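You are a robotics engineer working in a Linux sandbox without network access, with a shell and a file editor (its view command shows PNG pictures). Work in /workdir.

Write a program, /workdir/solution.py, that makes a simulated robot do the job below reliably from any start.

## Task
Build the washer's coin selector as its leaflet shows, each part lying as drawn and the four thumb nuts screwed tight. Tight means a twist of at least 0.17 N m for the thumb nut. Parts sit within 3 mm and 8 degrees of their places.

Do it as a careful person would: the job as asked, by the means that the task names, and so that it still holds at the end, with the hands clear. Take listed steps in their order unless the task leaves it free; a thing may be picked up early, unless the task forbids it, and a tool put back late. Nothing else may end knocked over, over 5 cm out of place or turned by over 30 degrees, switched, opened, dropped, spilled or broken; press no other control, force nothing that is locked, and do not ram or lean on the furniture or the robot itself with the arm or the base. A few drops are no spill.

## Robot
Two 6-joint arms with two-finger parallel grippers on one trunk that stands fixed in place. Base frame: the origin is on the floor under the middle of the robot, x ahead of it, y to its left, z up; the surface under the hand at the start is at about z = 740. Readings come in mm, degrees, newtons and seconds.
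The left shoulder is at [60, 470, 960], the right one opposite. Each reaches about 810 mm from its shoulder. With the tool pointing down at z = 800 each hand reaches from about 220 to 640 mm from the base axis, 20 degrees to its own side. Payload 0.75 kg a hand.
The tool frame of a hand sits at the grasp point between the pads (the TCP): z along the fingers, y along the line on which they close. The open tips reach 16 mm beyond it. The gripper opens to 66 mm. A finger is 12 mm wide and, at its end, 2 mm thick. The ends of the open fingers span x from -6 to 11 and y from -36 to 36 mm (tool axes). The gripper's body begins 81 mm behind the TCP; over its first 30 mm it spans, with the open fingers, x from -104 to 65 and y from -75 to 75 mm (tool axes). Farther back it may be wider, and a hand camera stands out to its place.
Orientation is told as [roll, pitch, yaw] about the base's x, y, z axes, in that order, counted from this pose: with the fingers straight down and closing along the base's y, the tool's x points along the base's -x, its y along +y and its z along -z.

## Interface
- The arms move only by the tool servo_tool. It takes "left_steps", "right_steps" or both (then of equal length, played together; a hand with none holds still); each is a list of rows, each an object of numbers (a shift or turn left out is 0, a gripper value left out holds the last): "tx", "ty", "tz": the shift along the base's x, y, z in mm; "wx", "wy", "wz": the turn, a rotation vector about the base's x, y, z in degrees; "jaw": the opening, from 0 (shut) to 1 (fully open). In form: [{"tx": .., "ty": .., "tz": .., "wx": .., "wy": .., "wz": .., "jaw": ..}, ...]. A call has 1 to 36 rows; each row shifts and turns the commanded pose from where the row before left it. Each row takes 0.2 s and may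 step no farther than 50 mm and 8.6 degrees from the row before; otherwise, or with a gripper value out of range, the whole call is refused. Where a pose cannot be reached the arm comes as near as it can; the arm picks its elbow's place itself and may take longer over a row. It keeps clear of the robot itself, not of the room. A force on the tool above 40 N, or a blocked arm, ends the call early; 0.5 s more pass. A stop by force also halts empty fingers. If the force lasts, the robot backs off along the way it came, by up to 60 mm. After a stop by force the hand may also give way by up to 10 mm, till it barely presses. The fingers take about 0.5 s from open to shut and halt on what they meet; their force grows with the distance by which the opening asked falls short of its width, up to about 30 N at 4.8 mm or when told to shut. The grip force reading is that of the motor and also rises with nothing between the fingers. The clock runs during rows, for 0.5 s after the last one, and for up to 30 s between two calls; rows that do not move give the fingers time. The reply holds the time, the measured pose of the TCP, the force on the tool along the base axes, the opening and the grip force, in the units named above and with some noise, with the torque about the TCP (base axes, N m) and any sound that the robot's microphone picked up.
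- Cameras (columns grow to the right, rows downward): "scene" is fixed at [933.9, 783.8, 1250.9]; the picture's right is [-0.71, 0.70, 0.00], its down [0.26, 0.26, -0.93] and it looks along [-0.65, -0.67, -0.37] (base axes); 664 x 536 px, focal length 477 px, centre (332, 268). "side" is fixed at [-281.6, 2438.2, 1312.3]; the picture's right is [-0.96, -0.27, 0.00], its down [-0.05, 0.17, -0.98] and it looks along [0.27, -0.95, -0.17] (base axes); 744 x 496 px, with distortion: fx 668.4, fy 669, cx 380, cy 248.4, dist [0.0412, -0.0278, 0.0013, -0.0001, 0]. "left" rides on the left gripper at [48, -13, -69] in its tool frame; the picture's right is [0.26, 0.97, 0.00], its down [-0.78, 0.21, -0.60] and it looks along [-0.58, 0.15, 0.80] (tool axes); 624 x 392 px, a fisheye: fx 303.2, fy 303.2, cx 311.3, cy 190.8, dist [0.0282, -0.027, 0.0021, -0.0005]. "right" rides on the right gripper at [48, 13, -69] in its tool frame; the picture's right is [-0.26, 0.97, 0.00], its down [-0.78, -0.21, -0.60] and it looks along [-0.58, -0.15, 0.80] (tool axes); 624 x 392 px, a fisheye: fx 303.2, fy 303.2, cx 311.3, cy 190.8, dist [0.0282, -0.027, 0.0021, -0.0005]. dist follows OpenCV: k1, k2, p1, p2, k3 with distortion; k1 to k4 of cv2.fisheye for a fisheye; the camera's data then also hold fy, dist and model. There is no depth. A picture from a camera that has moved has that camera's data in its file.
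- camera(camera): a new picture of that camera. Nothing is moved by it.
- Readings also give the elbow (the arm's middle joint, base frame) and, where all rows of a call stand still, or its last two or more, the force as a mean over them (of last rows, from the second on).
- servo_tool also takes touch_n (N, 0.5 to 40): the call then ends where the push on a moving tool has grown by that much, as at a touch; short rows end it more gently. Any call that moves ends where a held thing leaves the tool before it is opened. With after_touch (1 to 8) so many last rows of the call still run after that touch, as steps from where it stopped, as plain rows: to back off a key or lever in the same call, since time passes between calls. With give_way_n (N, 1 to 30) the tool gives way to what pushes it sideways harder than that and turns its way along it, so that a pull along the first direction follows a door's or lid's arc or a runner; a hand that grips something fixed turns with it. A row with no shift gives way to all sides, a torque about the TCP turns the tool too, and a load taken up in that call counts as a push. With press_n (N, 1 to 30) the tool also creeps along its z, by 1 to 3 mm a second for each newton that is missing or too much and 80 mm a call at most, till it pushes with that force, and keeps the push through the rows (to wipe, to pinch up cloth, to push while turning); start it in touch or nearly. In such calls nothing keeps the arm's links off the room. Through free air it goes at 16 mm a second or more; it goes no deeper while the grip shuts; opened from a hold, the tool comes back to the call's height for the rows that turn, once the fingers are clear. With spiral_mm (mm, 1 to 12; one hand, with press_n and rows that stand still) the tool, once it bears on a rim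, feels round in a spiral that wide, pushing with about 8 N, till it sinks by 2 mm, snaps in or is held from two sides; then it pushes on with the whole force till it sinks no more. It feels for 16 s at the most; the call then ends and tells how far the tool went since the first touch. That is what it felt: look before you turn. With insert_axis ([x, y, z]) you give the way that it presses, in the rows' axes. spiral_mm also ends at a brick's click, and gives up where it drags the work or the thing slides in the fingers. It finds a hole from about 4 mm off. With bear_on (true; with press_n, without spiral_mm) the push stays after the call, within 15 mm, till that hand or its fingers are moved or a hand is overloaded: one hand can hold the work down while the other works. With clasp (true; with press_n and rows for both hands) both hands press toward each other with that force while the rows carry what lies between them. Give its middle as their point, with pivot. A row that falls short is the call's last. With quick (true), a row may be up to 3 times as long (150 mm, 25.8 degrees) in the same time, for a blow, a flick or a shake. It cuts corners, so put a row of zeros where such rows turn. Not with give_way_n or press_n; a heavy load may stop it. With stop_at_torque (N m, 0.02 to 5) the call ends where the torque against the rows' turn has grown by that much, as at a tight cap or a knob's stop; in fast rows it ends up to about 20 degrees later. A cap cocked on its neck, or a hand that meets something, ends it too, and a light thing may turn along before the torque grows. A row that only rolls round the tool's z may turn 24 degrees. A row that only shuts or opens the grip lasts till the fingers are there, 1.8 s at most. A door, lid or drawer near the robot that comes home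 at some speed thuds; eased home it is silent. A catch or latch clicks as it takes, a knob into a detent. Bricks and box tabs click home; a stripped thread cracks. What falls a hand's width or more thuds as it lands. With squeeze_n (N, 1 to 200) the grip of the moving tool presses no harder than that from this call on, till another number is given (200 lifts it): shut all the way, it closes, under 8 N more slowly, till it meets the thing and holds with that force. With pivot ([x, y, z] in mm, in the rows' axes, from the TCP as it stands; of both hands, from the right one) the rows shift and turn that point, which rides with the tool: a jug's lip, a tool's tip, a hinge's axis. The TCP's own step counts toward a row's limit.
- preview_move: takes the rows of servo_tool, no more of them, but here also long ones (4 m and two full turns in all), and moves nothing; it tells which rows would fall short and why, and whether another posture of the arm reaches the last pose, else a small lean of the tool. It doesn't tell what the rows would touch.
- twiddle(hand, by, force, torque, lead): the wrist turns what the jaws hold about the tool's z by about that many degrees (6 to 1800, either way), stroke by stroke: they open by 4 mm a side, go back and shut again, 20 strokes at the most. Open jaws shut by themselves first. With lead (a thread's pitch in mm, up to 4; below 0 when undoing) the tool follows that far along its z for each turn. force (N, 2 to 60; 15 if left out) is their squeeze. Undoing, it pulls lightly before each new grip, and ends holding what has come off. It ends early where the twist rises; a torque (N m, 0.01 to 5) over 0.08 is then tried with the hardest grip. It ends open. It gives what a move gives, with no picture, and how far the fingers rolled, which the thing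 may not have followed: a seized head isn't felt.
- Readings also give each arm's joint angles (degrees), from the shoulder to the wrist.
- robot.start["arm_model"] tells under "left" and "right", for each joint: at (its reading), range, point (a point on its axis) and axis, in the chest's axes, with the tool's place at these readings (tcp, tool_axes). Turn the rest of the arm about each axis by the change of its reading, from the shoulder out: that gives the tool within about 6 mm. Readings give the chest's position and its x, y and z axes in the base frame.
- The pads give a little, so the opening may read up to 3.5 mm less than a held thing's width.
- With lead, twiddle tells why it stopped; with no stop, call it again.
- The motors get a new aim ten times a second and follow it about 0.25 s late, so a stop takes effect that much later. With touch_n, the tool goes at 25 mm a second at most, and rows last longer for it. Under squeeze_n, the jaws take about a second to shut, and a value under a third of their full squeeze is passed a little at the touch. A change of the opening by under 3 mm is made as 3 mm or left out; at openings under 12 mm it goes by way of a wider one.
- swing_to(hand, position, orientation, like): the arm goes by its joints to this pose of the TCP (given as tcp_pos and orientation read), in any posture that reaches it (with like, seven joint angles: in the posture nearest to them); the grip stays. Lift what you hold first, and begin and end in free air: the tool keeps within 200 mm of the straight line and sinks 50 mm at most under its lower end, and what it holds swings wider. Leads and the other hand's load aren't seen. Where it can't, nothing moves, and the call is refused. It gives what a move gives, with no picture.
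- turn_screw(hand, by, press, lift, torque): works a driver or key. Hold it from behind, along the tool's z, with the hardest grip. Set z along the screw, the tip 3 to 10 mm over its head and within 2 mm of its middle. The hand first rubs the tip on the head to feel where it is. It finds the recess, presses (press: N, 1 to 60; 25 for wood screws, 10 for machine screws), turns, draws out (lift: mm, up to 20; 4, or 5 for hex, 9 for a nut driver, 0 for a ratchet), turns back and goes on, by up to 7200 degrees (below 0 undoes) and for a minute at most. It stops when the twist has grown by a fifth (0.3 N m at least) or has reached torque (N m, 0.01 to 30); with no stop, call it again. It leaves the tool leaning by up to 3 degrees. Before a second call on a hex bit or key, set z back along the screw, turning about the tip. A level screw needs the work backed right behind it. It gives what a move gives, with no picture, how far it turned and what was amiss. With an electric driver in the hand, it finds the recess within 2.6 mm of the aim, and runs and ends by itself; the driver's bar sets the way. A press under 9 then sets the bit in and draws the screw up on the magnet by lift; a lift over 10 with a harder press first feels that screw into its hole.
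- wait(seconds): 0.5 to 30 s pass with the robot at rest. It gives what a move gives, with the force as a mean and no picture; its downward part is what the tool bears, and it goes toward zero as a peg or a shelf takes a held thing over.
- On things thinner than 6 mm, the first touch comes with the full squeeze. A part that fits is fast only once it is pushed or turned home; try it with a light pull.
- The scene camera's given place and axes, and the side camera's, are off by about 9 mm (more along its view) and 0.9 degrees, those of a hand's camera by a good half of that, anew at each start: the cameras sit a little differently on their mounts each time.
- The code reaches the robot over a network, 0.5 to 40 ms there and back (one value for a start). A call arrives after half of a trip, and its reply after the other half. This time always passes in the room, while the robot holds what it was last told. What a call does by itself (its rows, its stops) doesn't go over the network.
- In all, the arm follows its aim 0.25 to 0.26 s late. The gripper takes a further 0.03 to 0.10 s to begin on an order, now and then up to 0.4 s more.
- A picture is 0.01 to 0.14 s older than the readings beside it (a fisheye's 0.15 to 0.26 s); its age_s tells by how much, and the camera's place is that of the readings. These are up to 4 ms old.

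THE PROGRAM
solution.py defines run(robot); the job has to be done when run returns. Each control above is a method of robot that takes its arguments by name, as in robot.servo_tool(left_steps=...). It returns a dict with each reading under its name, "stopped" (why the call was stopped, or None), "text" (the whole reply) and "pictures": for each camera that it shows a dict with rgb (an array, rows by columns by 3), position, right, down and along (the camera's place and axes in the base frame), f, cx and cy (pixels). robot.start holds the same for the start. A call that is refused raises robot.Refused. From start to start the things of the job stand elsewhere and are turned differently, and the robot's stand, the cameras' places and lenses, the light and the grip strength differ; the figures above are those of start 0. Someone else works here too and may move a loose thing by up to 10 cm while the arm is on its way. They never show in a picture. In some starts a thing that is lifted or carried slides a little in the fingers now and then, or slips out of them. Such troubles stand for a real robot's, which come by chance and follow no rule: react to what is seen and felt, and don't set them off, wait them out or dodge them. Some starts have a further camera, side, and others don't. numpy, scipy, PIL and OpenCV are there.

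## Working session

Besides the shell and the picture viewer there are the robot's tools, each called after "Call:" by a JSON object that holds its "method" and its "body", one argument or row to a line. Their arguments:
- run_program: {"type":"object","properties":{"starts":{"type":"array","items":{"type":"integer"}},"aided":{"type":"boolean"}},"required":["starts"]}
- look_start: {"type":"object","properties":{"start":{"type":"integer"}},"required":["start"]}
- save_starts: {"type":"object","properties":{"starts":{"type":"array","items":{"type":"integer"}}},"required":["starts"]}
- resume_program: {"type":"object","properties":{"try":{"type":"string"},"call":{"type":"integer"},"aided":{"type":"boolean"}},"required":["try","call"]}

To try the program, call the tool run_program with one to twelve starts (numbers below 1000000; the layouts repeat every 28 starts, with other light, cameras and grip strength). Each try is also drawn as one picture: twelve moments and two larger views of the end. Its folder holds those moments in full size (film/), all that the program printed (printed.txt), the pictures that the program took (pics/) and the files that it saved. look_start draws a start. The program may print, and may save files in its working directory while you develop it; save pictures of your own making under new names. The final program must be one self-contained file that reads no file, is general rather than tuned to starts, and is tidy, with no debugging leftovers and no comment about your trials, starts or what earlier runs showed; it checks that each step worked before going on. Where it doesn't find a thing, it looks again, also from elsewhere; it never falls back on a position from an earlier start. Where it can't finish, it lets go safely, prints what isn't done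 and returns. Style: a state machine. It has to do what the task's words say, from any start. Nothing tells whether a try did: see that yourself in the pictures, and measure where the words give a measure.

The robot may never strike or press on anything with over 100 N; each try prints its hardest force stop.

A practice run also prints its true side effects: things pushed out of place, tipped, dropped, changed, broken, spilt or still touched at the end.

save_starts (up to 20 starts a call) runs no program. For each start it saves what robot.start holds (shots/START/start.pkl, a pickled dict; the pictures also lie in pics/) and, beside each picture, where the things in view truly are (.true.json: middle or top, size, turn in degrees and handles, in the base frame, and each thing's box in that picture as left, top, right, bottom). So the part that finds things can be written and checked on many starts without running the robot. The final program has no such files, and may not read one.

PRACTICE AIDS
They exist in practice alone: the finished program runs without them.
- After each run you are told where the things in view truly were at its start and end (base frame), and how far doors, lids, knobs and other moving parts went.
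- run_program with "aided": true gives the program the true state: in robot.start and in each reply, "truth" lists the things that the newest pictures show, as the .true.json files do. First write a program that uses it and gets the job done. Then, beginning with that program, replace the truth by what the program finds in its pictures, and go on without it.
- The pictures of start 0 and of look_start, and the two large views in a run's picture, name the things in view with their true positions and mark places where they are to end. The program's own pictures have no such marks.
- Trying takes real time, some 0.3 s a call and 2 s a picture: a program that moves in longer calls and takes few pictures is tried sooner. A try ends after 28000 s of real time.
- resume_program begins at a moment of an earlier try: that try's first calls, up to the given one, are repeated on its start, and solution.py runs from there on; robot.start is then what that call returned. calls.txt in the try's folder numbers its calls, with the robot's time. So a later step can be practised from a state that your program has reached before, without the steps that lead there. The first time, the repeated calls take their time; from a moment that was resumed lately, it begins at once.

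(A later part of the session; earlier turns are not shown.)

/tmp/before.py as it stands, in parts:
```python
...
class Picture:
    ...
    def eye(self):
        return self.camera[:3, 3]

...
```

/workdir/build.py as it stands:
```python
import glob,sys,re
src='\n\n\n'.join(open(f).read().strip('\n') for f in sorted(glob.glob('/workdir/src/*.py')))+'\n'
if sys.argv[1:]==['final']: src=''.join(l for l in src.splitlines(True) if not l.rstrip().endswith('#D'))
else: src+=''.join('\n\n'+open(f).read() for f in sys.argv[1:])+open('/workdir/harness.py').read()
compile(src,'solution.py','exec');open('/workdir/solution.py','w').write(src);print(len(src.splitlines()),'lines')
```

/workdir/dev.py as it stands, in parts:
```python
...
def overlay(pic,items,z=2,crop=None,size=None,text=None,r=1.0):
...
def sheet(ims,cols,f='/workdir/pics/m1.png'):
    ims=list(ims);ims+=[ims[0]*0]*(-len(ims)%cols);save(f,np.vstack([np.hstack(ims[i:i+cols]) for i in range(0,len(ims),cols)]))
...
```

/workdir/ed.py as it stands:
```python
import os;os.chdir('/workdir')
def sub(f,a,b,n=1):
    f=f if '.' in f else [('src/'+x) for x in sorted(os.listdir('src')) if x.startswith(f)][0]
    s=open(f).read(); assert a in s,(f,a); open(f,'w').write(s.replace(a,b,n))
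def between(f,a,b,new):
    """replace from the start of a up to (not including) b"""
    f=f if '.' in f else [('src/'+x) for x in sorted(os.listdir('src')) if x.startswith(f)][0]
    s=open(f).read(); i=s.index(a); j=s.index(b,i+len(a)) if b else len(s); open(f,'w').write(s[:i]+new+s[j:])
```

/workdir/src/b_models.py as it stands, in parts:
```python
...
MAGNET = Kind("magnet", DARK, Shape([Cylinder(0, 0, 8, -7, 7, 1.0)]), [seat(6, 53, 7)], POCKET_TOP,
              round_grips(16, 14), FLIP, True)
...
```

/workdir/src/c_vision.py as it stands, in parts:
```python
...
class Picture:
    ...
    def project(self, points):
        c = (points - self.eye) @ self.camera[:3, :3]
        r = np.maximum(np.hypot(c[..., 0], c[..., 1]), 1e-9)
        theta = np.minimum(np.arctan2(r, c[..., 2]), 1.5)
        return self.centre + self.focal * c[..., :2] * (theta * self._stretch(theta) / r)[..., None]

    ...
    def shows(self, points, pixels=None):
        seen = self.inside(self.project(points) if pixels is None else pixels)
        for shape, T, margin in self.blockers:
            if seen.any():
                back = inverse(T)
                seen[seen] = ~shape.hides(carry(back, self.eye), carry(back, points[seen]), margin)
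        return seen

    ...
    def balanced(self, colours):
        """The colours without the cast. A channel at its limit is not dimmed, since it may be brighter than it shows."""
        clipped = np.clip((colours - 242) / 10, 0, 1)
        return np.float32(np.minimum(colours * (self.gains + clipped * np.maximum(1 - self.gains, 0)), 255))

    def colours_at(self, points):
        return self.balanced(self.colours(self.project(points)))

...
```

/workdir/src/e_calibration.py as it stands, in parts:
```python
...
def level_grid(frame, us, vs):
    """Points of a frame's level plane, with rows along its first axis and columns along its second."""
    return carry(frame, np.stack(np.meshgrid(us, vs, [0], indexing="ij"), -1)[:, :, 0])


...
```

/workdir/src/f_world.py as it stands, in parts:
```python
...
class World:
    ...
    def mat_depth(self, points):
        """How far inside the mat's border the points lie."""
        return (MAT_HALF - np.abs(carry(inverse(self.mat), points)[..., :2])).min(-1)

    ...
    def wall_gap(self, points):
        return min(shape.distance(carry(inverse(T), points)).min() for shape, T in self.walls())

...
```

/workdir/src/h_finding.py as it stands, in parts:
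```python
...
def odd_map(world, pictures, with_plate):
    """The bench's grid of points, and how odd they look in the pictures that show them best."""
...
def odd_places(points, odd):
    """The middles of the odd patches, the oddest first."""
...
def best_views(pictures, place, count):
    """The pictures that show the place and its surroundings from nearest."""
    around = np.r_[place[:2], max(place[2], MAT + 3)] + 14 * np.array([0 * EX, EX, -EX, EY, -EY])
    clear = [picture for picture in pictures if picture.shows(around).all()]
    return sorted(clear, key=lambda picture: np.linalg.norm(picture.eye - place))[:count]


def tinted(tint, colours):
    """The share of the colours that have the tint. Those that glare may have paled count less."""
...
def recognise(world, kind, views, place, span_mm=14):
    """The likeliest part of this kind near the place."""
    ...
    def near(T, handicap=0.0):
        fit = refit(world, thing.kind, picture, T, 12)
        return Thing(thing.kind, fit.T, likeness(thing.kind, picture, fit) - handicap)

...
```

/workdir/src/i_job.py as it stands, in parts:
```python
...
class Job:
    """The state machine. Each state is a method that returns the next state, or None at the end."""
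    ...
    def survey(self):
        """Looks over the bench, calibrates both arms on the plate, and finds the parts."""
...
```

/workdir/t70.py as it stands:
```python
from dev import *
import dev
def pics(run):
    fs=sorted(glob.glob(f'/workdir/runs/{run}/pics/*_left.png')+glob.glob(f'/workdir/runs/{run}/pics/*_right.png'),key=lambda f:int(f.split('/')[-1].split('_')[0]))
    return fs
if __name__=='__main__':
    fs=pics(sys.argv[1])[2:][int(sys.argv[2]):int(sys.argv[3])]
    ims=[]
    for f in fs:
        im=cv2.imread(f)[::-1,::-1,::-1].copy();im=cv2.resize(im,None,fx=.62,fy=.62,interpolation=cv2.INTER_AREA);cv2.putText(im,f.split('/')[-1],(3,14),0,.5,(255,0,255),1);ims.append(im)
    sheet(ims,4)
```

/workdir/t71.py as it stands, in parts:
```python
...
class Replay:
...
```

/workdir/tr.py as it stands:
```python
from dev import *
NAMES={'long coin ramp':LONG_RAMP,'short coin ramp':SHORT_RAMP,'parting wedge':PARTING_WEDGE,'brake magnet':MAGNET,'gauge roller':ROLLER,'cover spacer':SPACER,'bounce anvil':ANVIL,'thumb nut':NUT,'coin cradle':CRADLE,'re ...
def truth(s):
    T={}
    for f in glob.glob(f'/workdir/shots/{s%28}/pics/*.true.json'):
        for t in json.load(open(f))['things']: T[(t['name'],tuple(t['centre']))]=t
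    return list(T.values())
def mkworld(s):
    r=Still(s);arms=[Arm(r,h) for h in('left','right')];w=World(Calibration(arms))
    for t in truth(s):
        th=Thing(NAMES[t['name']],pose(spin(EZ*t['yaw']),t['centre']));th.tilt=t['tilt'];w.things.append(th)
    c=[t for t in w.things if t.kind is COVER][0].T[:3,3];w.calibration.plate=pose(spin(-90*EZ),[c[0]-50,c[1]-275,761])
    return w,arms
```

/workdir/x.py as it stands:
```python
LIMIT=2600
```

```bash
cd /workdir && sed -n 1,340p src/i_job.py
```

```text
# ------------------------------------------------------------------------------------------------ the job

NEAR_VIEWS = [(290, 20), (430, 20), (430, 180), (290, 180), (290, 340), (430, 340), (430, 500), (290, 500)]
FAR_VIEWS = [20, 180, 340, 500]
# Views of the plate for calibration: the tool's turn, its least lean, its distance, and the aim's offset.
PLATE_VIEWS = [(0, 0, 130, 0, 0), (80, 0, 110, 0, 0), (-80, 0, 110, 0, 0), (0, 30, 100, 0, 0), (0, -10, 80, -20, 60)]
# Tries at getting a part in: by how much it is shifted from where it seems to belong, or None for feeling round.
PECKS = [0, 0, None, 1, -1, None, 2, -2]
PITCH, TIGHT_TWIST, AMPLE_TWIST = 1.0, 0.175, 0.25


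class PlateLost(Exception):
    """The plate is not where it was."""


class Screwing:
    """The work on one nut. It was last seen `offset` from its stud's known place, and `running` holds the twists that
    were read while it turned freely."""

    def __init__(self, stroke):
        self.stroke, self.offset, self.running = stroke, np.zeros(3), []
        self.early_stops = self.firm_passes = 0


class Job:
    """The state machine. Each state is a method that returns the next state, or None at the end."""

    def __init__(self, robot):
        self.arms = [Arm(robot, side) for side in ("left", "right")]
        self.world = World(Calibration(self.arms))
        self.leads, self.last_place, self.doubts, self.is_inspected = [], None, [], False
        self.arm = self.thing = self.seat = self.move = self.stance = self.goal = self.target = self.screwing = None
        self.counts = Counter()

    def run(self, state):
        while state:
            note("==", state.__name__, getattr(getattr(self.thing, "kind", None), "name", ""), getattr(self.arm, "side", ""))  #D
            checkpoint(self, state)  #D
            try:
                state = state()
            except Slipped:
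                state = self.slipped
            except Hindered as error:
                print(f"A move was stopped: {error}")
                state = self.hindered
            except PlateLost:
                state = self.find_plate
            except (ArithmeticError, LookupError, ValueError) as error:
                note(__import__("traceback").format_exc())  #D
                print(f"A step could not be worked out: {error!r}")
                state = self.hindered

    def too_often(self, what, limit):
        self.counts[what] += 1
        return self.counts[what] > limit

    # ---- moving and looking

    def park(self, arm):
        self.steer(arm, pose(TOOL_DOWN, (300, 430 * arm.sign, 940)))

    def steer(self, arm, T, opening=None):
        """Travels to T, by way of stops nearer to the shoulder if the straight route would graze a wall."""
        def drawn_in(T, mm):
            return shifted(T, mm * unit((arm.shoulder - T[:3, 3]) * [1, 1, 0]))

        def gap(stops):
            points = np.r_[GRIPPER_CORNERS, arm.load.corners] if arm.load else GRIPPER_CORNERS
            return min(self.world.wall_gap(carry(arm.pose_at(joints), points)) for joints in arm.route(stops))

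        ways = [[T]] + [[drawn_in(arm.tool, mm), drawn_in(T, mm), T] for mm in (50, 100)]
        way = ways[0] if self.world.mat is None else max(ways, key=lambda stops: min(round(gap(stops)), 15))
        arm.travel(*way, opening=opening)

    def go(self, arm, T, opening=None):
        for other in self.arms:
            if other is not arm and other.tool[1, 3] * other.sign < 380:
                self.park(other)
        self.arm = arm
        self.steer(arm, T, opening)

    def look(self):
        return self.arm.look(self.world.blockers())

    def come_down(self, T):
        return self.arm.come_down(T, self.world.blockers())

    def view(self, arm, target, distance, turn=0.0, least_lean=-15):
        self.go(arm, viewpoint(arm, np.asarray(target, float), distance, turn, least_lean),
                None if arm.load else FULL_OPENING)
        return self.look()

    def nearest_arm(self, place):
        return min(self.arms, key=lambda arm: np.linalg.norm(arm.shoulder - place))

    def sight_plate(self, picture):
        """Finds the plate in a near picture and learns from it. Returns its pose as this posture of the arm has it."""
        world = self.world
        prior = stiffness([0.3, 0.3, 0.6], [1.5, 1.5, 0.7])
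        fit = fit_pose(PLATE, [picture], picture.best_shift(PLATE, world.plate, 6)[1], prior, expected=world.plate)
        if fit.score < 0.45:
            moved = search_plate(picture, world.plate, 6, 10)
            fit = moved if moved.score > fit.score + 0.04 else fit
        step = step_between(world.plate, fit.T)
        note("  sight", fit.score, fit.count, step)  #D
        keep("plate", picture, [("plate", fit.T)])  #D
        if fit.score < 0.38:
            raise PlateLost
        if np.linalg.norm(step[3:5]) > 3 or abs(step[2]) > 1.5:
            world.calibration.loosen()
        world.calibration.add(picture, fit)
        return picture.arm.pose_at(picture.joints) @ inverse(picture.tool) @ fit.T

    def on_plate(self, picture):
        """The picture, told in the frame of the plate that it shows."""
        back = inverse(self.sight_plate(picture))
        picture.locate()
        return picture.placed(back @ picture.camera,
                              [(shape, back @ T, margin) for shape, T, margin in picture.blockers])

    def side_view(self, seat, pictures):
        """One more picture of a seat, from a direction as unlike those of the others as the arm allows."""
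        arm, target = self.arm, (self.world.plate @ seat)[:3, 3]
        known = [self.world.plate[:3, :3] @ (picture.eye - seat[:3, 3]) for picture in pictures]
        tools = [viewpoint(arm, target, 80, turn, lean) for turn in (-70, 0, 70) for lean in (0, 20)]
        self.go(arm, max(tools, key=lambda tool: min(angle((tool @ arm.mount)[:3, 3] - target, way) for way in known)))
        return self.on_plate(self.look())

    def sight_load(self, picture):
        """Finds how the part lies in the fingers, also if it has slid. Returns whether it was seen."""
        load, tool = picture.arm.load, picture.tool
        kind = load.thing.kind

        def fitted(T, looseness):
            prior = stiffness([1.0, 2.0 * looseness, 1.0], [1.2 * looseness, 0.15, looseness], tool[:3, :3])
            return fit_pose(kind.shape, [picture], tool @ T, prior, (5, 3, 2))

        fit = fitted(load.anchor, 1.0)
        if fit.score < 0.5:
            starts = [shifted(turned(load.anchor, [0, tip, skew], PAD), [x, 0, z]) for tip in range(-30, 31, 10)
                      for skew in ([0] if kind.is_round else [0, -8, 8])
                      for x in range(-6, 7, 3) for z in range(-4, 9, 4)]
            starts.sort(key=lambda T: -picture.best_shift(kind.shape, tool @ T, 4)[0])
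            slid = max((fitted(T, 2.0) for T in starts[:8]), key=lambda fit: fit.score)
            note("! slid?", fit.score, slid.score, step_between(load.anchor, inverse(tool) @ slid.T))  #D
            if slid.score > max(fit.score + 0.12, 0.55):
                fit, load.anchor = slid, inverse(tool) @ slid.T
        note("  load", fit.score, fit.weakest, step_between(load.anchor, inverse(tool) @ fit.T), (inverse(tool) @ fit.T)[:3, 3])  #D
        keep("load", picture, [(kind, fit.T)])  #D
        if fit.score > 0.4:
            load.T = inverse(tool) @ fit.T
        picture.blockers.append((kind.shape, tool @ load.T, 1.0))
        return fit.score > 0.4

    def aim(self, picture):
        """From a picture of the load and the plate: the tool's pose at which the load would be in its seat."""
        self.sight_load(picture)
        return self.sight_plate(picture) @ self.goal @ inverse(self.arm.load.T)

    def let_go(self, opening):
        """Opens the fingers and draws them back; flatly at first if one lies under the part, so as not to lift it."""
        arm = self.arm
        arm.load = None
        arm.set_opening(opening)
        up, slope = way_up(arm.tool), abs(arm.tool[2, 1])
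        clear = shifted(arm.tool, 24 * unit(up - 0.55 * slope ** 2 * EZ))
        path = arm.line(clear, 6.0) + arm.line(shifted(clear, (HOVER - 24 + 20 * slope) * up), 8.0, clear)
        arm.follow(path, FULL_OPENING, at_end=True)

    # ---- states: taking stock

    def survey(self):
        """Looks over the bench, calibrates both arms on the plate, and finds the parts."""
        world, pictures = self.world, []
        if self.too_often("survey", 3):
            return self.finish
        shift = 25 * (self.counts["survey"] - 1)
        for arm in self.arms:
            taken = [self.view(arm, (x + shift, (y + shift) * arm.sign, MAT), 170) for x, y in NEAR_VIEWS]
            if not find_mount(arm, taken):
                return self.survey
            find_cast(arm, taken)
            note("  gains", arm.gains)  #D
            pictures += taken
        guess = max((guess_plate(picture.locate()) for picture in pictures if abs(picture.eye[1]) < 330),
                    key=lambda found: found[0])[1]
        far = []
        for arm in sorted(self.arms, key=lambda arm: -arm.sign * guess[1, 3]):
            for turn, lean, distance, x, y in PLATE_VIEWS:
                picture = self.view(arm, guess[:3, 3] + [x, y * arm.sign, 0], distance, turn, lean)
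                if world.calibration.counts[arm.side]:
                    fit = search_plate(picture, guess, 4, 12)
                else:
                    fit = rediscover_plate(picture, guess)
                note("  plate", fit.score, fit.count, step_between(guess, fit.T))  #D
                if fit.score > 0.45:
                    world.calibration.add(picture, fit)
                    guess = world.plate
            if world.calibration.counts[arm.side] < 3:
                return self.survey
            far += [self.view(arm, (guess[0, 3] + 110, y * arm.sign, MAT), 170, 0, 10) for y in FAR_VIEWS]
        pictures = [picture.locate() for picture in pictures + far]
        world.mat = find_mat(world.plate, pictures)
        if world.mat is None:
            return self.survey
        world.leaflet = find_leaflet(world.mat, [picture for picture in far if abs(picture.eye[1]) < 300])
        for picture in pictures:
            picture.blockers += world.blockers()
        self.leads = take_stock(world, pictures)
        return self.choose

    def search(self):
        """Looks for a missing part: round where it was last, closely at doubtful finds, then all over the bench."""
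        world = self.world
        self.leads = [lead for lead in self.leads if world.missing(lead.kind) and not world.explains(lead.T[:3, 3])]
        if self.last_place is not None:
            place, self.last_place = self.last_place, None
            pictures = [self.view(self.nearest_arm(place), place, 150, turn) for turn in (0, 60, -60)]
            self.leads += take_stock(world, pictures, with_plate=world.plate_depth(place) > -20)
        elif self.leads:
            place = max(self.leads, key=lambda lead: lead.score).T[:3, 3]
            take_stock(world, [self.view(self.nearest_arm(place), place, 85, turn) for turn in (-30, 30)], near=place)
            self.leads = [lead for lead in self.leads if np.linalg.norm(lead.T[:3, 3] - place) > 25]
        elif not any(map(world.missing, KINDS)):
            return self.choose
        elif self.too_often("sweep", 4):
            return self.finish
        else:
            turn = 35 * (-1) ** self.counts["sweep"]
            spots = level_grid(world.mat, np.arange(-480, 481, 160), (-130, 10, 150)).reshape(-1, 3)
            pictures = [self.view(self.nearest_arm(spot), spot, 170, turn) for spot in spots]
            self.leads = take_stock(world, pictures, with_plate=self.counts["sweep"] > 1)
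        return self.choose

    def find_plate(self):
        """Finds the plate again after it has moved."""
        world = self.world
        if self.too_often("plate lost", 8):
            return self.finish
        for turn in (0, 50, -50):
            picture = self.view(self.arm, world.plate[:3, 3], 140, turn).locate()
            rough = rediscover_plate(picture, world.plate)
            fit = fit_pose(PLATE, [picture.locate(world.fitted_blockers(rough.T))], rough.T, stiffness(3, 10))
            note("  plate", fit.score, fit.count, step_between(world.plate, fit.T))  #D
            if fit.score > 0.42:
                world.calibration.loosen()
                world.calibration.add(picture, fit)
                return self.carry if self.arm.load else self.choose
        return self.find_plate

    # ---- states: moving a part

    def choose(self):
        """Takes up the leaflet's next open step, and plans a part's next move."""
        world = self.world
        if self.doubts:
            self.thing = self.doubts[-1]
            place = world.pose_of(self.thing)[:3, 3]
            arm = self.nearest_arm(place)
            self.go(arm, viewpoint(arm, place, 70))
            return self.check
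        for self.thing in world.slack_nuts():
            return self.start_nut
        if self.last_place is not None or any(world.missing(lead.kind) for lead in self.leads):
            return self.search
        kinds = next((step for step in LEAFLET_STEPS if any(map(world.open_seats, step))), [])
        if kinds in ([], [COVER]) and not self.is_inspected:
            return self.inspect
        for thing in [thing for thing in world.things if thing.seat is None and thing.kind not in kinds]:
            if not self.too_often(("vetted", thing), 3):
                if gets_hemmed_in(world, self.arms, thing) and self.plan_aside(thing):
                    return self.approach
                self.counts["vetted", thing] += 3
        for kind in kinds:
            if world.missing(kind):
                return self.search
            for self.thing, self.seat in pairings(world, self.arms, kind):
                relay_cost = 5.0 * (1 + self.counts["relay", id(self.seat)])
                self.move = plan_move(world, self.arms, self.thing, self.seat, relay_cost)
                if self.move:
                    note("  plan", kind.name, self.move.arm.side, "cost", self.move.cost, "seat" if self.move.to_seat else "relay", "leans", lean_of(self.move.pick.tool), lean_of(self.move.place.tool), "width", self.move.hold.grip.width, self.thing.T[:3, 3])  #D
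                    return self.finish if self.too_often(("approach", id(self.seat)), 30) else self.approach
        return self.make_way if kinds else self.finish

    def plan_aside(self, thing):
        """Plans to lay a part elsewhere before its turn. Returns whether there is a way."""
        self.thing, self.seat = thing, self.world.open_seats(thing.kind)[0]
        self.move = plan_relay(self.world, self.arms, thing)
        note("! aside", thing.kind.name, thing.T[:3, 3], self.move and self.move.cost)  #D
        return self.move is not None

    def make_way(self):
        """There is no way to take the part: looks at it anew, and if that does not help, takes a neighbour away."""
        world, thing = self.world, self.thing
        note("! no plan", thing.kind.name, thing.T[:3, 3], angle(thing.T[:3, 2], EZ))  #D
        if self.too_often(("no way", thing.kind), 5):
            return self.finish
        if self.counts["no way", thing.kind] % 2 == 0:
            neighbours = [other for other in world.things if other is not thing and other.seat is None]
            for other in sorted(neighbours, key=lambda other: np.linalg.norm(other.T[:3, 3] - thing.T[:3, 3])):
                if overlap(world, thing, other, 40) and self.plan_aside(other):
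                    return self.approach
        self.leads.append(thing)
        world.things.remove(thing)
        return self.search

    def approach(self):
        """Hovers over the part and makes sure that it lies as planned."""
        thing, pick = self.thing, self.move.pick
        self.go(self.move.arm, shifted(pick.tool, HOVER * way_up(pick.tool)), min(pick.opening + 16, FULL_OPENING))
        picture = self.look()
        seen = find_again(self.world, thing, picture)
        note("  seen", seen.score, step_between(thing.T, nearest_twin(thing.kind, seen.T, thing.T)))  #D
        keep("seen", picture, [(thing.kind, seen.T)])  #D
        if seen.score < 0.4:
            return self.lose()
        change = self.correct(seen.T)
        leeway = 16 if strain(self.arm, pick.tool) < NO_WAY else 3
        return self.line_up if np.linalg.norm(change[:3]) < 10 and np.linalg.norm(change[3:]) < leeway else self.choose

    def correct(self, T):
        """Takes T as the part's pose, and lets the planned pick follow. Returns the change."""
        kind, old = self.thing.kind, self.thing.T
        new = nearest_twin(kind, levelled(kind, T), old)
        self.thing.T, self.move.pick.tool = new, new @ inverse(old) @ self.move.pick.tool
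        return step_between(old, new)

    def lose(self):
        self.world.things.remove(self.thing)
        self.last_place = np.r_[self.thing.T[:2, 3], MAT]
        return self.choose

    def sight_part(self, picture):
        """Corrects the part's pose from a picture taken just over it. Returns whether it is still seen there."""
        thing, shape = self.thing, self.thing.kind.shape
        start = picture.best_shift(shape, thing.T, 8)[1]
        fit = fit_pose(shape, [picture], start, stiffness([1.5, 1.5, 4], [2, 2, 1.2]), (4, 3, 2), thing.T)
        note("  near", fit.score, fit.weakest, step_between(thing.T, fit.T))  #D
```

```bash
cd /workdir && sed -n 341,660p src/i_job.py
```

```text
        keep("near", picture, [(thing.kind, fit.T)])  #D
        if fit.score < max(0.3, 0.55 * thing.score):
            return False
        thing.score = max(thing.score, fit.score)
        self.correct(fit.T)
        return True

    def line_up(self):
        """Lines the open fingers up just over the part, and goes straight down round it."""
        arm, thing, pick = self.arm, self.thing, self.move.pick
        tips, up = carry(pick.tool, fingers(round(pick.opening)).corners)[:, 2].min(), way_up(pick.tool)
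        above = up * (carry(thing.T, thing.kind.shape.corners)[:, 2].max() + 3 - tips) / up[2]
        arm.follow(arm.line(shifted(pick.tool, above + 8 * up), 8.0), pick.opening)
        thing.score = 0.0
        for _ in range(3):
            if not self.sight_part(self.come_down(shifted(pick.tool, above))):
                return self.give_up_hold
            if arm.miss(shifted(pick.tool, above), 0.6) < 2.0:
                break
        arm.dip(pick.tool)
        return self.grasp

    def grasp(self):
        """Shuts the fingers once they stand well round the part, lifts it and checks that it is held."""
        arm, thing, pick, grip = self.arm, self.thing, self.move.pick, self.move.hold.grip
        is_seen = self.sight_part(self.look())
        note("  dipped", arm.miss(pick.tool, 0.6), step_between(pick.tool, arm.tool))  #D
        for _ in range(2):
            if is_seen and arm.miss(pick.tool, 0.6) > 2.5:
                is_seen = self.sight_part(self.come_down(pick.tool))
        if not is_seen or arm.miss(pick.tool, 0.6) > 4.0 or arm.tool[2, 3] > pick.tool[2, 3] + 5:
            return self.give_up_hold
        before = arm.tool  #D
        arm.shut()
        note("  grip", arm.opening, "of", grip.width, arm.reply[arm.side + "_finger_force"], step_between(before, arm.tool))  #D
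        if not -4 < arm.opening - grip.width < 2.5:
            return self.give_up_hold
        thing.T = nearest_twin(thing.kind, thing.T, arm.tool @ inverse(self.move.hold.tool))
        arm.load = Load(thing, grip, pinched(thing.kind, grip, inverse(arm.tool) @ thing.T))
        self.counts["peck"] = self.counts["balked"] = self.counts["lay"] = 0
        arm.rise(30)
        self.sight_load(self.look())
        arm.load.anchor = arm.load.T
        return self.carry

    def give_up_hold(self):
        note("! give up hold")  #D
        self.thing.failed_holds.append(self.move.hold)
        self.arm.trim = None
        self.let_go(self.move.pick.opening)
        return self.choose

    def carry(self):
        """Plans where the part goes, as it now lies in the fingers."""
        world, arm, thing = self.world, self.arm, self.thing
        held = arm.load.T
        hold = Hold(arm.load.grip, inverse(held))
        self.stance = self.move.to_seat and seat_site(world, arm, thing, [hold], self.seat).best(0, 60)
        if not self.stance:
            return self.set_down
        self.goal = inverse(world.plate) @ self.stance.tool @ held
        self.go(arm, shifted(self.stance.tool, (thing.kind.catch + 14) * EZ))
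        self.target = self.aim(self.look())
        return self.carry if self.has_pivoted(held) and not self.too_often("peck", len(PECKS)) else self.insert

    def set_down(self):
        """Lays the part on the mat; failing that, back where it was; failing that, below the fingers."""
        world, arm, thing = self.world, self.arm, self.thing
        hold, part = Hold(arm.load.grip, inverse(arm.load.T)), arm.tool @ arm.load.T
        self.counts["relay", id(self.seat)] += 1
        self.stance = None
        if not self.too_often("lay", 1):
            poses, costs = resting_places(world, self.arms, thing, self.seat)
            self.stance = poses and floor_site(world, arm, thing, [hold], poses, costs).best(0, NO_WAY)
        if not self.stance:
            height = resting_height(thing.kind, part[:3, :3], float(world.floor(part[:3, 3])))
            place = thing.T if self.counts["lay"] < 3 else pose(part[:3, :3], [*part[:2, 3], height])
            self.stance = Stance(place @ hold.tool, hold.grip.width + 8, 0.0)
        T = self.stance.tool
        self.go(arm, shifted(T, 12 * EZ))
        self.come_down(shifted(T, 3 * EZ))
        arm.lower(shifted(T, -EZ), 1.5)
        part = arm.tool @ arm.load.T
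        thing.T, thing.times_laid = settled(thing.kind, part, float(world.floor(part[:3, 3]))), thing.times_laid + 1
        self.let_go(self.stance.opening)
        return self.choose

    def insert(self):
        """Lines the part up just over its pins, studs or pocket, and tries whether it goes in."""
        arm, kind = self.arm, self.thing.kind
        if self.too_often("peck", len(PECKS)):
            self.thing.failed_holds.append(self.move.hold)
            return self.set_down
        shift, held = PECKS[self.counts["peck"] - 1], arm.load.T
        offset = (shift or 0) * unit(np.cross(arm.tool[:3, 1], EZ)) + kind.catch * EZ
        for tolerance in (0.5, 0.5, 0.6, 0.7, 0.9):
            self.target = self.aim(self.come_down(shifted(self.target, offset + 2.5 * EZ)))
            if self.has_pivoted(held):
                return self.carry
            if arm.miss(shifted(self.target, offset + 2.5 * EZ)) < tolerance:
                break
        dip = min(6.5, kind.catch + 0.5)
        entered = shifted(self.target, offset - dip * EZ)
        feels = shift is None and kind.catch <= PIN_TOP
        for attempt in (lambda: arm.dip(entered), arm.feel_for_hole if feels else lambda: arm.lower(entered, 2.0)):
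            attempt()
            is_in, way_home = self.has_entered(dip - 2.3)
            if is_in:
                self.target = pose(entered[:3, :3], arm.tool[:3, 3] + way_home)
                return self.put_home
            if self.has_pivoted(held):
                return self.carry
        arm.rise(8 + max(0.0, kind.catch + way_home[2] - 2))
        return self.insert

    def has_pivoted(self, held):
        return np.linalg.norm(step_between(held, self.arm.load.T)[:3]) > 6

    def has_entered(self, least_depth):
        """Looks whether the load has gone so far down on what takes it. Returns that, and its way to the seat."""
        arm = self.arm
        target = self.aim(self.look())
        part, home = arm.tool @ arm.load.T, target @ arm.load.T
        way = (home - part)[:3, 3]
        depth, tilt = self.thing.kind.catch + way[2], angle(part[:3, 2], home[:3, 2])
        is_in = depth > least_depth and np.linalg.norm(way[:2]) < np.clip(1.9 + 0.6 * depth, 3.2, 6) and tilt < 12
        note("  peck" if self.counts["peck"] == 1 and is_in else "! peck", self.counts["peck"], is_in, -way, "depth", depth, "of", least_depth, "tilt", tilt)  #D
        return is_in, way

    def put_home(self):
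        """Slides the part down into its seat and lets go, unless it has come off what takes it."""
        arm, kind = self.arm, self.thing.kind
        arm.lower(shifted(self.target, kind.short_of_seat * EZ), 3.0)
        note("  home", step_between(self.target, arm.tool))  #D
        if not self.has_entered(min(kind.catch - 2.5, 4.5))[0]:
            return self.carry
        self.thing.seat, self.is_inspected = self.seat, False
        self.doubts.append(self.thing)
        self.let_go(self.stance.opening)
        return self.check

    def check(self):
        """Looks from several sides whether a part sits in its seat. If not, it counts as loose again."""
        world, thing = self.world, self.thing
        pictures = [self.on_plate(self.look())]
        for _ in range(3):
            pictures.append(self.side_view(thing.seat, pictures))
            found = find_at_seat(world, thing, pictures)
            note("  CHECK", thing.kind.name, len(pictures), found.score, step_between(thing.seat, found.T))  #D
            [keep("check", picture, [(thing.kind, found.T)]) for picture in pictures[-2 + (len(pictures) > 2):]]  #D
            if is_home(thing, found):
                break
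        self.doubts.remove(thing)
        thing.is_tight &= is_home(thing, found)
        if is_home(thing, found):
            height = found.T[2, 3] - thing.seat[2, 3]
            thing.height = height if abs(height - thing.height) > 3.5 else thing.height
            return self.choose
        note("! not home")  #D
        print(f"The {thing.kind.name} does not sit in its place and is fitted again.")
        thing.seat, thing.T, thing.height = None, world.plate @ found.T, thing.kind.short_of_seat
        return self.choose if found.score > 0.42 else self.lose()

    def inspect(self):
        """Before the cover goes on, and at the end: looks whether what was fitted still sits."""
        world, pictures = self.world, []
        for arm in self.arms:
            target = world.plate[:3, 3] + 45 * arm.sign * EY
            pictures += [self.on_plate(self.view(arm, target, 105, turn, lean)) for turn, lean in ((-50, 0), (50, 15))]
        for thing in world.uncovered():
            if thing.seat is not None:
                found = find_at_seat(world, thing, pictures)
                note("  INSPECT", thing.kind.name, found.score, step_between(thing.seat, found.T))  #D
                self.doubts += [] if is_home(thing, found) else [thing]
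        self.is_inspected = True
        return self.choose

    # ---- states: screwing a nut down

    def start_nut(self):
        """Plans the strokes that turn the nut, with less ease and room if need be."""
        if self.too_often(("start nut", id(self.thing.seat)), 6):
            return self.finish
        plan = partial(plan_stroke, self.world, self.arms, self.thing)
        self.screwing = Screwing(plan(4.5, 2.5) or plan(15.0, 1.0))
        if not self.screwing.stroke:
            self.doubts.append(self.thing)
            return self.choose
        note("! stroke", self.screwing.stroke.arm.side, self.screwing.stroke.span, lean_of(self.screwing.stroke.tool))  #D
        return self.turn_nut

    def grip_nut(self):
        """Shuts the fingers on the nut's rim. Returns the nut's middle, or None if it is not there."""
        world, nut, screwing, arm = self.world, self.thing, self.screwing, self.screwing.stroke.arm
        rise = np.clip(nut.height, 0, NUT.short_of_seat) * EZ
        middle, T = shifted(world.pose_of(nut), rise), shifted(world.plate @ screwing.stroke.tool, rise + 0.5 * EZ)
        self.go(arm, shifted(T, screwing.offset + 14 * EZ), Stroke.OPENING)
        for _ in range(4):
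            picture = arm.come_down(shifted(T, screwing.offset), world.blockers(without=nut))
            expected = shifted(middle, screwing.offset)
            start = along_ray(picture, picture.best_shift(NUT.shape, expected, 6)[1], middle[2, 3])
            fit = fit_pose(NUT.shape, [picture], start, stiffness(0.5, [2, 2, 0.4]), (4, 3, 2), expected)
            note("  nut", fit.score, fit.T[:3, 3] - middle[:3, 3], "height", nut.height)  #D
            keep("nut", picture, [(NUT, fit.T)])  #D
            screwing.offset = (fit.T - middle)[:3, 3] * [1, 1, 0]
            if fit.score < 0.25 or np.linalg.norm(screwing.offset) > 8:
                return None
            if arm.miss(shifted(T, screwing.offset)) < 1.3:
                break
        arm.shut()
        note("  nutgrip", arm.opening, arm.reply[arm.side + "_finger_force"], step_between(shifted(T, screwing.offset), arm.tool))  #D
        return middle[:3, 3] + screwing.offset if 21 < arm.opening < 27 else None

    def release_nut(self):
        if self.arm.opening < 20:
            self.arm.relax()
            self.arm.rise(20)
        self.arm.set_opening(Stroke.OPENING)

    def doubt_nut(self):
        note("! doubt nut", self.thing.height)  #D
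        self.doubts.append(self.thing)
        self.release_nut()
        return self.choose

    def turn_nut(self):
        """Turns the nut down by one stroke. It is seated when it gets stiff near the end of its thread."""
        nut, screwing, middle = self.thing, self.screwing, self.grip_nut()
        arm = self.arm
        if middle is None or screwing.early_stops > 3:
            return self.doubt_nut
        nut.height -= PITCH * max(8, arm.screw(arm.tool, middle, np.arange(8, screwing.stroke.span + 1, 8), 0.12)) / 360
        is_stiff = bool(arm.reply["stopped"])
        note("  turned", nut.height, "twist", arm.twist, "open", arm.opening, arm.reply[arm.side + "_force"])  #D
        screwing.running += [] if is_stiff or nut.height < 0.5 else [arm.twist]
        screwing.early_stops += is_stiff
        self.release_nut()
        return self.nip_up if nut.height < (2.5 if is_stiff else -0.4) else self.turn_nut

    def nip_up(self):
        """Turns the nut on in small steps and reads the twist, until that is ample or the fingers have slipped."""
        nut, screwing, middle = self.thing, self.screwing, self.grip_nut()
        arm = self.arm
        if middle is None:
            return self.doubt_nut
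        start, friction, twists = arm.tool, np.median(screwing.running + [0.07]), []
        for turn in np.arange(2.5, 46, 2.5):
            arm.screw(start, middle, [turn], 1.0)
            twists.append(arm.twist - friction)
            if sum(twist > AMPLE_TWIST for twist in twists) > 1 or arm.opening < 20:
                break
        note("! nip", nut.height, "friction", friction, "max", max(twists))  #D
        note("  twists", np.array(twists), arm.opening)  #D
        self.release_nut()
        screwing.firm_passes += sum(twist > TIGHT_TWIST for twist in twists) > 1
        if screwing.firm_passes > 1:
            print(f"A nut is tight: it has taken a twist of {sorted(twists)[-2]:.2f} N m.")
            nut.is_tight, nut.height, self.is_inspected = True, 0.0, False
            arm.rise(30)
            return self.choose
        if self.too_often(("nip up", id(nut.seat)), 12):
            return self.finish
        if max(twists) > 0.1:
            return self.nip_up
        nut.height = max(nut.height, 0.5)
        return self.turn_nut

    # ---- states: troubles and the end

    def slipped(self):
        """The part has fallen: it is looked for below the fingers."""
        arm = self.arm
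        note("! slipped")  #D
        print(f"The {self.thing.kind.name} has slipped out of the fingers.")
        self.thing.T, arm.load = arm.tool @ arm.load.T, None
        arm.rise(30)
        return self.lose()

    def hindered(self):
        """Backs away from what stopped the arm, and goes on in another way if that was not the first time."""
        arm = self.arm
        if self.too_often("hindered", 25):
            return self.finish
        arm.relax()
        if not arm.load and arm.opening < Stroke.OPENING - 2:
            arm.set_opening(arm.opening + 6)
        arm.rise(25)
        if self.counts["hindered"] > 18 or self.counts["finish"]:
            return self.finish
        if self.move:
            self.thing.failed_holds.append(self.move.hold)
        if arm.load:
            return self.set_down if self.too_often("balked", 1) else self.carry
        return self.survey if self.world.mat is None else self.choose

    def finish(self):
        """Lays down what is held, takes the hands away and tells what is not done."""
        world = self.world
        if not self.too_often("finish", 5):
            if self.arm and self.arm.load:
                self.set_down()
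            for arm in sorted(self.arms, key=lambda arm: arm is not self.arm):
                self.park(arm)
        undone = [f"{kind.name} not fitted" for kind in KINDS for _ in world.open_seats(kind)]
        undone += ["nut not tight" for _ in world.slack_nuts()]
        undone += [f"{thing.kind.name} not checked" for thing in self.doubts]
        print("Not done: " + ", ".join(undone) if undone else "The coin selector is built.")


def run(robot):
    job = Job(robot)
    job.run(job.survey)
```

```bash
cd /workdir && python3 - <<'E'
from ed import *
sub('c','"""The colours without the cast. A channel at its limit is not dimmed, since it may be brighter than it shows."""','"""The colours without the cast. A channel at its limit is not dimmed, as it may be brighter than it shows."""')
E
cp -r src src_bak10; python3 build.py x.py; (time python3 mock.py 0.05 5 7) 2>&1 | tail -20; nproc
```

```text
2668 lines
The roller has slipped out of the fingers.
A nut is tight: it has taken a twist of 0.28 N m.
A nut is tight: it has taken a twist of 0.29 N m.
A nut is tight: it has taken a twist of 0.28 N m.
A nut is tight: it has taken a twist of 0.36 N m.
The coin selector is built.
5 741 35 Counter({'choose': 34, 'carry': 30, 'approach': 25, 'line_up': 24, 'grasp': 24, 'insert': 22, 'check': 19, 'put_home': 18, 'nip_up': 8, 'nip': 8, 'slid?': 6, 'set_down': 6, 'peck': 6, 'start_nut': 4, 'stroke': 4, 'turn_nut': 4, 'slipped': 2, 'inspect': 2, 'search': 1, 'find_plate': 1, 'finish': 1})
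A nut is tight: it has taken a twist of 0.29 N m.
A nut is tight: it has taken a twist of 0.28 N m.
A nut is tight: it has taken a twist of 0.28 N m.
A nut is tight: it has taken a twist of 0.36 N m.
The coin selector is built.
7 783 45 Counter({'choose': 43, 'approach': 30, 'line_up': 29, 'grasp': 26, 'carry': 26, 'check': 23, 'insert': 21, 'put_home': 19, 'peck': 10, 'nip_up': 8, 'nip': 8, 'give_up_hold': 7, 'give': 7, 'start_nut': 5, 'stroke': 5, 'turn_nut': 5, 'set_down': 4, 'slid?': 4, 'inspect': 2, 'doubt_nut': 1, 'doubt': 1, 'finish': 1})

real	1m20.176s
user	1m20.656s
sys	0m0.273s
2
```

```bash
cd /workdir && cat t76.py; (time timeout 550 python3 t76.py '039_start1[23]*' same) 2>&1 | tail -30
```

```text
"""survey on saved pictures with a synthetic colour cast; compares with the truth"""
from t71 import *
import tr,io,contextlib
from multiprocessing import Pool
casts={(r[0],r[1]):np.array(r[2:4]) for r in pickle.load(open('casts.pkl','rb'))}
TARGET=dict(same=None,cool=(-.11,.08),warm=(.23,-.21),green=(-.05,-.14),pink=(.15,.05))
class Cast(Replay):
    def camera(s,camera):
        r=super().camera(camera);p=r['pictures'][camera]
        if s.target is not None:
            d=np.exp(np.array(s.target)-casts.get((s.n,camera),np.array(s.target)));g=np.array([d[0],1,d[1]]);x=p['rgb'].astype(np.float32)
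            p['rgb']=np.uint8(np.clip(np.where(x>252,np.maximum(x,x*g),x*g)*s.gain+.5,0,255))
        return r
def one(a):
    run,mode,gain=a;r=Cast(run);r.n=run.split('start')[1];r.target=TARGET[mode];r.gain=gain;job=Job(r);buf=io.StringIO();t0=time.time()
    try:
        with contextlib.redirect_stdout(buf): st=job.survey()
    except (AssertionError,IndexError): st=None
    if st!=job.choose: return f'{run} {mode}: FAILED '+' '.join(l.split()[1] for l in buf.getvalue().splitlines() if 'plate' in l)
    T=tr.truth(int(r.n));w=job.world;bad=[];lead=[];miss=[]
    def hit(th): return [t for t in T if tr.NAMES[t['name']] is th.kind and np.linalg.norm(np.array(t['centre'])[:2]-th.T[:2,3])<20]
    for th in w.things:
        if not hit(th) and not (th.kind is NUT and not any(np.linalg.norm(np.array(t['centre'])[:2]-th.T[:2,3])<20 for t in T)): bad.append(f'{th.kind.name}@{th.T[:2,3].round()}:{th.score:.2f}')
    for k in KINDS:
        if w.missing(k): (lead if any(l.kind is k and (hit(l) or k is NUT) for l in job.leads) else miss).append(k.name)
    sc=[float(l.split()[1]) for l in buf.getvalue().splitlines() if l.startswith('  plate')]
    return f'{run} {mode}: plate min {min(sc):.2f} false {bad} lead {lead} MISSING {miss} ({time.time()-t0:.0f}s)'
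if __name__=='__main__':
    runs=[d[5:] for pat in sys.argv[1].split(',') for d in sorted(glob.glob('runs/'+pat))]
    with Pool(2) as p:
        for l in p.imap(one,[(r,m,float(sys.argv[3]) if sys.argv[3:] else 1.) for r in runs for m in sys.argv[2].split(',')]): print(l,flush=True)
039_start124 same: plate min 0.63 false [] lead [] MISSING [] (26s)
039_start125 same: plate min 0.60 false [] lead [] MISSING [] (32s)
039_start126 same: plate min 0.64 false [] lead ['lever', 'spacer'] MISSING [] (31s)
039_start129 same: FAILED 0.59 0.61 0.63 0.67 0.64
039_start130 same: plate min 0.60 false [] lead [] MISSING [] (35s)
039_start132 same: plate min 0.61 false [] lead [] MISSING [] (28s)
039_start133 same: plate min 0.61 false [] lead [] MISSING [] (41s)
039_start135 same: plate min 0.60 false [] lead [] MISSING [] (27s)
039_start136 same: plate min 0.62 false [] lead [] MISSING [] (26s)
039_start139 same: plate min 0.53 false [] lead ['spacer'] MISSING ['magnet'] (32s)

real	2m25.903s
user	4m40.027s
sys	0m0.878s
```

```bash
cd /workdir && cat t71.py | head -40; cat dev.py; python3 t71.py 039_start139 2>&1 | tail -40; cat runs/039_start139/printed.txt; python3 - <<'E'
import tr
for t in tr.truth(139): print(t['name'],t['centre'])
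E
```

```text
"""replay the survey of a final-build run from its saved pictures"""
from t70 import *
class Replay:
    class Refused(Exception): pass
    def __init__(s,run):
        fs=pics(run);s.first={h:loadpic([f for f in fs[:2] if h in f][0]) for h in('left','right')};s.fs=fs[2:];s.i=0
        ref=Still(0).start
        s.mount={h:inverse(reading_pose(ref,h))@camera_pose(ref['pictures'][h]) for h in s.first}
        s.T={h:camera_pose(s.first[h])@inverse(s.mount[h]) for h in s.first};s.start={**s.reply(),'pictures':s.first}
    def reply(s):
        r=dict(stopped=None,text='')
        for h,T in s.T.items(): r.update({h+'_tcp_pos':T[:3,3],h+'_orientation':Rotation.from_matrix(T[:3,:3]@TOOL_DOWN).as_euler('xyz',degrees=True),h+'_grip_width':66.,h+'_joint angles':[0]*7})
        return r
    def swing_to(s,**k): return s.reply()
    servo_tool=swing_to
    def camera(s,camera):
        f=s.fs[s.i];assert camera in f,(camera,f);s.i+=1;p=loadpic(f);p['file']=f;s.T[camera]=camera_pose(p)@inverse(s.mount[camera]);return dict(pictures={camera:p})
time.sleep=lambda t:0
if __name__=='__main__':
    G=dev.__dict__;old=G['search_plate'];ims=[]
    def sp(picture,*a):
        f=old(picture,*a);ims.append(overlay(picture,[(PLATE,f.T)],1.25,text=f"{f.score:.2f} faint {picture.faint:.1f}",r=.8));return f
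    G['search_plate']=sp
    job=Job(Replay(sys.argv[1]));st=job.survey
    try:
        while st==job.survey: print('==');st=st()
    finally: sheet(ims[:6],2)
"""exec the sources into this namespace + drawing helpers"""
import glob as _g, pickle, json, time, sys, glob
from scipy.optimize import least_squares
for _f in sorted(_g.glob('/workdir/src/*.py')): exec(compile(open(_f).read(),_f,'exec'))
np.set_printoptions(precision=2,suppress=True,linewidth=200)
def save(f,im): cv2.imwrite(f,np.ascontiguousarray(im[...,::-1]))
def loadpic(f):
    p=json.load(open(f.replace('.png','.json'))); p['rgb']=cv2.imread(f)[...,::-1].copy(); return p
def camT(p): return pose(Rotation.from_matrix(np.array([p['right'],p['down'],p['along']]).T).as_matrix(),p['position'])
def overlay(pic,items,z=2,crop=None,size=None,text=None,r=1.0):
    if crop is not None:
        (u,v),half=crop;z=size/(2*half);o=np.array([u-half,v-half])
        im=cv2.warpAffine(pic.rgb,np.array([[z,0,-o[0]*z],[0,z,-o[1]*z]]),(size,size),flags=cv2.INTER_CUBIC)
    else:
        o=np.array([-.5+.5/z]*2);im=cv2.resize(pic.rgb,None,fx=z,fy=z,interpolation=cv2.INTER_CUBIC)
    for shape,T in items:
        _,px,_,sil=pic.trace(shape,T)
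        for p,s in zip(px,sil): cv2.circle(im,tuple(int(a) for a in (p-o)*z*16),int(16*r),(255,0,255) if s else (0,255,255),-1,cv2.LINE_AA,4)
    im=np.ascontiguousarray(im[::-1,::-1])
    if text:
        for i,l in enumerate(text.split('\n')): cv2.putText(im,l,(3,13+14*i),0,.45,(0,0,0),3);cv2.putText(im,l,(3,13+14*i),0,.45,(255,255,255),1)
    return im
def sheet(ims,cols,f='/workdir/pics/m1.png'):
    ims=list(ims);ims+=[ims[0]*0]*(-len(ims)%cols);save(f,np.vstack([np.hstack(ims[i:i+cols]) for i in range(0,len(ims),cols)]))
def note(*a): print(*[f"{x:.2f}" if isinstance(x,(float,np.floating)) else x for x in a])
def keep(*a,**k): pass
class Run:
    def __init__(s,d):
        s.log=pickle.load(open(d+'/log.pkl','rb'));s.calls={e[1]:e for e in s.log if e[0]!='keep'};s.keeps=[e for e in s.log if e[0]=='keep']
    def data(s,n):
        p=dict(s.calls[n][3]['pic']);p['rgb']=cv2.imdecode(p['rgb'],1);return p
    def picture(s,k):
        p=Picture(s.data(k[3]),k[4],[(fingers(round(k[6])),k[5],1.)]);p.tool=k[5];p.opening=k[6];p.data=s.data(k[3]);return p
    def items(s,k): return [(PLATE if n=='plate' else [q for q in KINDS if q.name==n][0].shape,T) for n,T in k[7]]
class Still:
    def __init__(s,n): s.start=pickle.load(open(f'/workdir/shots/{n}/start.pkl','rb'))
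def checkpoint(*a): pass
def load_state(d,n=None,start=0):
    import io
    S=pickle.load(open(f'/workdir/runs/{d}/states.pkl','rb'));n=max(k for k in S if n is None or k<=n)
    back=dict([((k.name,"kind"),k) for k in KINDS]+[((k.name,"seat",i),T) for k in KINDS for i,T in enumerate(k.seats)])
    class U(pickle.Unpickler):
        def persistent_load(self,p): return None if p[0]=="robot" else globals()[p[1]] if p[0]=="class" else p[1] if p[0]=="reply" else back[p]
    return U(io.BytesIO(S[n])).load()
def wrap(d): return (d+180)%360-180
==
mount left [-0.11 -0.36 -0.33 -0.64  1.01 -0.31] 0.98
  gains [0.99 1.   0.99]
mount right [-0.41 -0.96  0.11 -6.1   1.01  4.06] 0.98
  gains [1. 1. 1.]
  plate 0.60 885 [  3.2   -0.9  -14.86   0.35  -2.38   0.61]
  plate 0.59 763 [ 0.52 -0.13 -0.05  4.23 -0.38 -0.14]
  plate 0.62 705 [-0.05 -0.64  0.06  1.33  0.71 -0.19]
  plate 0.67 877 [ 0.97 -1.17  0.7   1.03  0.16  0.44]
  plate 0.62 623 [-0.18  0.33  0.   -0.85 -0.43  0.32]
  plate 0.57 850 [-1.31 -3.6   5.01  7.92 11.13 -2.08]
  plate 0.60 741 [-0.21 -0.07 -0.04 -0.62 -0.35  0.47]
  plate 0.56 797 [ 0.35 -0.16  0.33 -0.3  -0.57  0.07]
  plate 0.53 896 [-0.24 -0.44 -0.25 -0.04 -1.84 -0.13]
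  plate 0.60 640 [ 0.01 -0.3  -0.03  0.22  0.36 -0.34]
mat 0.61 [ -0.43 -36.45  -9.98] 0.27
leaflet 0.79 [-99.03 261.54  -6.65] -3.20
  found nut 0.78 [310.22 -27.77 756.79] tilt 0.18
  found nut 0.76 [337.04 146.72 756.46] tilt 0.10
  found short ramp 0.84 [ 518.81 -393.    758.63] tilt 0.34
  found nut 0.78 [383.95 299.41 756.72] tilt 0.08
  found spacer 0.80 [345.07  44.22 758.98] tilt 0.39
  found spacer 0.73 [279.58 102.79 758.74] tilt 0.35
  found wedge 0.76 [ 603.33 -236.79  746.75] tilt 0.42
  found roller 0.78 [ 378.83 -414.75  758.22] tilt 0.17
  found anvil 0.74 [ 426.01 -405.61  758.81] tilt 0.50
  finds long ramp 0.71 [ 396. -211.]; nut 0.71 [328. 335.]; cover 0.71 [493. 273.]; lever 0.70 [ 319. -345.]; cradle 0.69 [540. 133.]; switch 0.66 [555. -64.]; long ramp 0.64 [ 511. -388.]; spacer 0.63 [283. 334.];
  found long ramp 0.71 [ 395.61 -210.56  758.02] tilt 0.80
  found nut 0.71 [327.97 335.36 756.25] tilt 0.20
  found cover 0.71 [492.97 272.85 774.57] tilt 0.85
  found lever 0.70 [ 319.46 -344.59  757.11] tilt 0.32
  found cradle 0.69 [539.72 133.23 757.05] tilt 0.19
  found switch 0.66 [554.76 -64.47 757.33] tilt 0.10
  found spacer 0.63 [282.69 333.85 758.63] tilt 0.45
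A nut is tight: it has taken a twist of 0.26 N m.
A nut is tight: it has taken a twist of 0.26 N m.
A nut is tight: it has taken a twist of 0.35 N m.
A nut is tight: it has taken a twist of 0.30 N m.
The coin selector is built.
long coin ramp [396.0, -207.0, 758.0]
short coin ramp [521.0, -389.0, 758.0]
parting wedge [602.0, -231.0, 747.0]
brake magnet [274.0, -98.0, 758.0]
gauge roller [382.0, -412.0, 758.0]
bounce anvil [429.0, -403.0, 758.0]
coin cradle [536.0, 136.0, 758.0]
return lever [321.0, -342.0, 758.0]
counting switch [552.0, -60.0, 758.0]
selector cover [490.0, 275.0, 776.0]
cover spacer [276.0, 104.0, 759.0]
cover spacer [341.0, 48.0, 759.0]
cover spacer [580.0, 314.0, 748.0]
cover spacer [278.0, 336.0, 759.0]
thumb nut [307.0, -24.0, 757.0]
thumb nut [333.0, 150.0, 757.0]
```

```bash
cd /workdir && cat > t79.py <<'E'
from t71 import *
import io,contextlib
G=dev.__dict__;old=G['take_stock'];S={}
def ts(world,pictures,*a,**k): S['w']=world;S['p']=pictures;return []
G['take_stock']=ts
job=Job(Replay('039_start139'))
with contextlib.redirect_stdout(io.StringIO()): job.survey()
w,pics_=S['w'],S['p'];pts,odd=odd_map(w,pics_,False);pl=odd_places(pts,odd)
P=np.array([274,-98,758.]);near=sorted(pl,key=lambda p:np.linalg.norm(p-P))[:3];print(near,[w.wall_gap(p) for p in near],w.mat_depth(P))
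place=near[0];views=best_views(pics_,place,3);print(len(views))
disc=level_grid(np.eye(4), *[np.arange(-10, 11, 2.0)] * 2)
print([[round(tinted(k.tint,v.colours_at(place+disc)),2) for v in views] for k in (MAGNET,)])
t=recognise(w,MAGNET,views,place);print(t.score,t.T[:3,3])
sheet([overlay(v,[(MAGNET.shape,t.T)],crop=(v.project(P),50),size=300) for v in views],3)
E
python3 t79.py
```

```text
[array([ 277.77, -102.52,  754.03]), array([312.35, -28.74, 753.99]), array([346.98,  43.51, 753.95])] [np.float64(97.77039897127548), np.float64(132.3497491307047), np.float64(166.98259688146203)] 42.754481230463966
0
[[]]Traceback (most recent call last):
  File "/workdir/t79.py", line 13, in <module>
    t=recognise(w,MAGNET,views,place);print(t.score,t.T[:3,3])
  File "/workdir/src/h_finding.py", line 189, in recognise
    upright = best_among([EZ])
  File "/workdir/src/h_finding.py", line 181, in best_among
    for _, T in candidates(world, kind, views[0], place, span_mm, rests)[:4]:
                                        ~~~~~^^^
IndexError: list index out of range
```

```bash
cd /workdir && python3 build.py final && awk 'length>120{print FILENAME": "FNR": "length}' solution.py; grep -n "note(\|keep(\|checkpoint\|#D\|open(" solution.py; python3 -m pyflakes solution.py 2>&1 | head; cp solution.py final_v10.py
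```

```text
2565 lines
python3.13: No module named pyflakes
```

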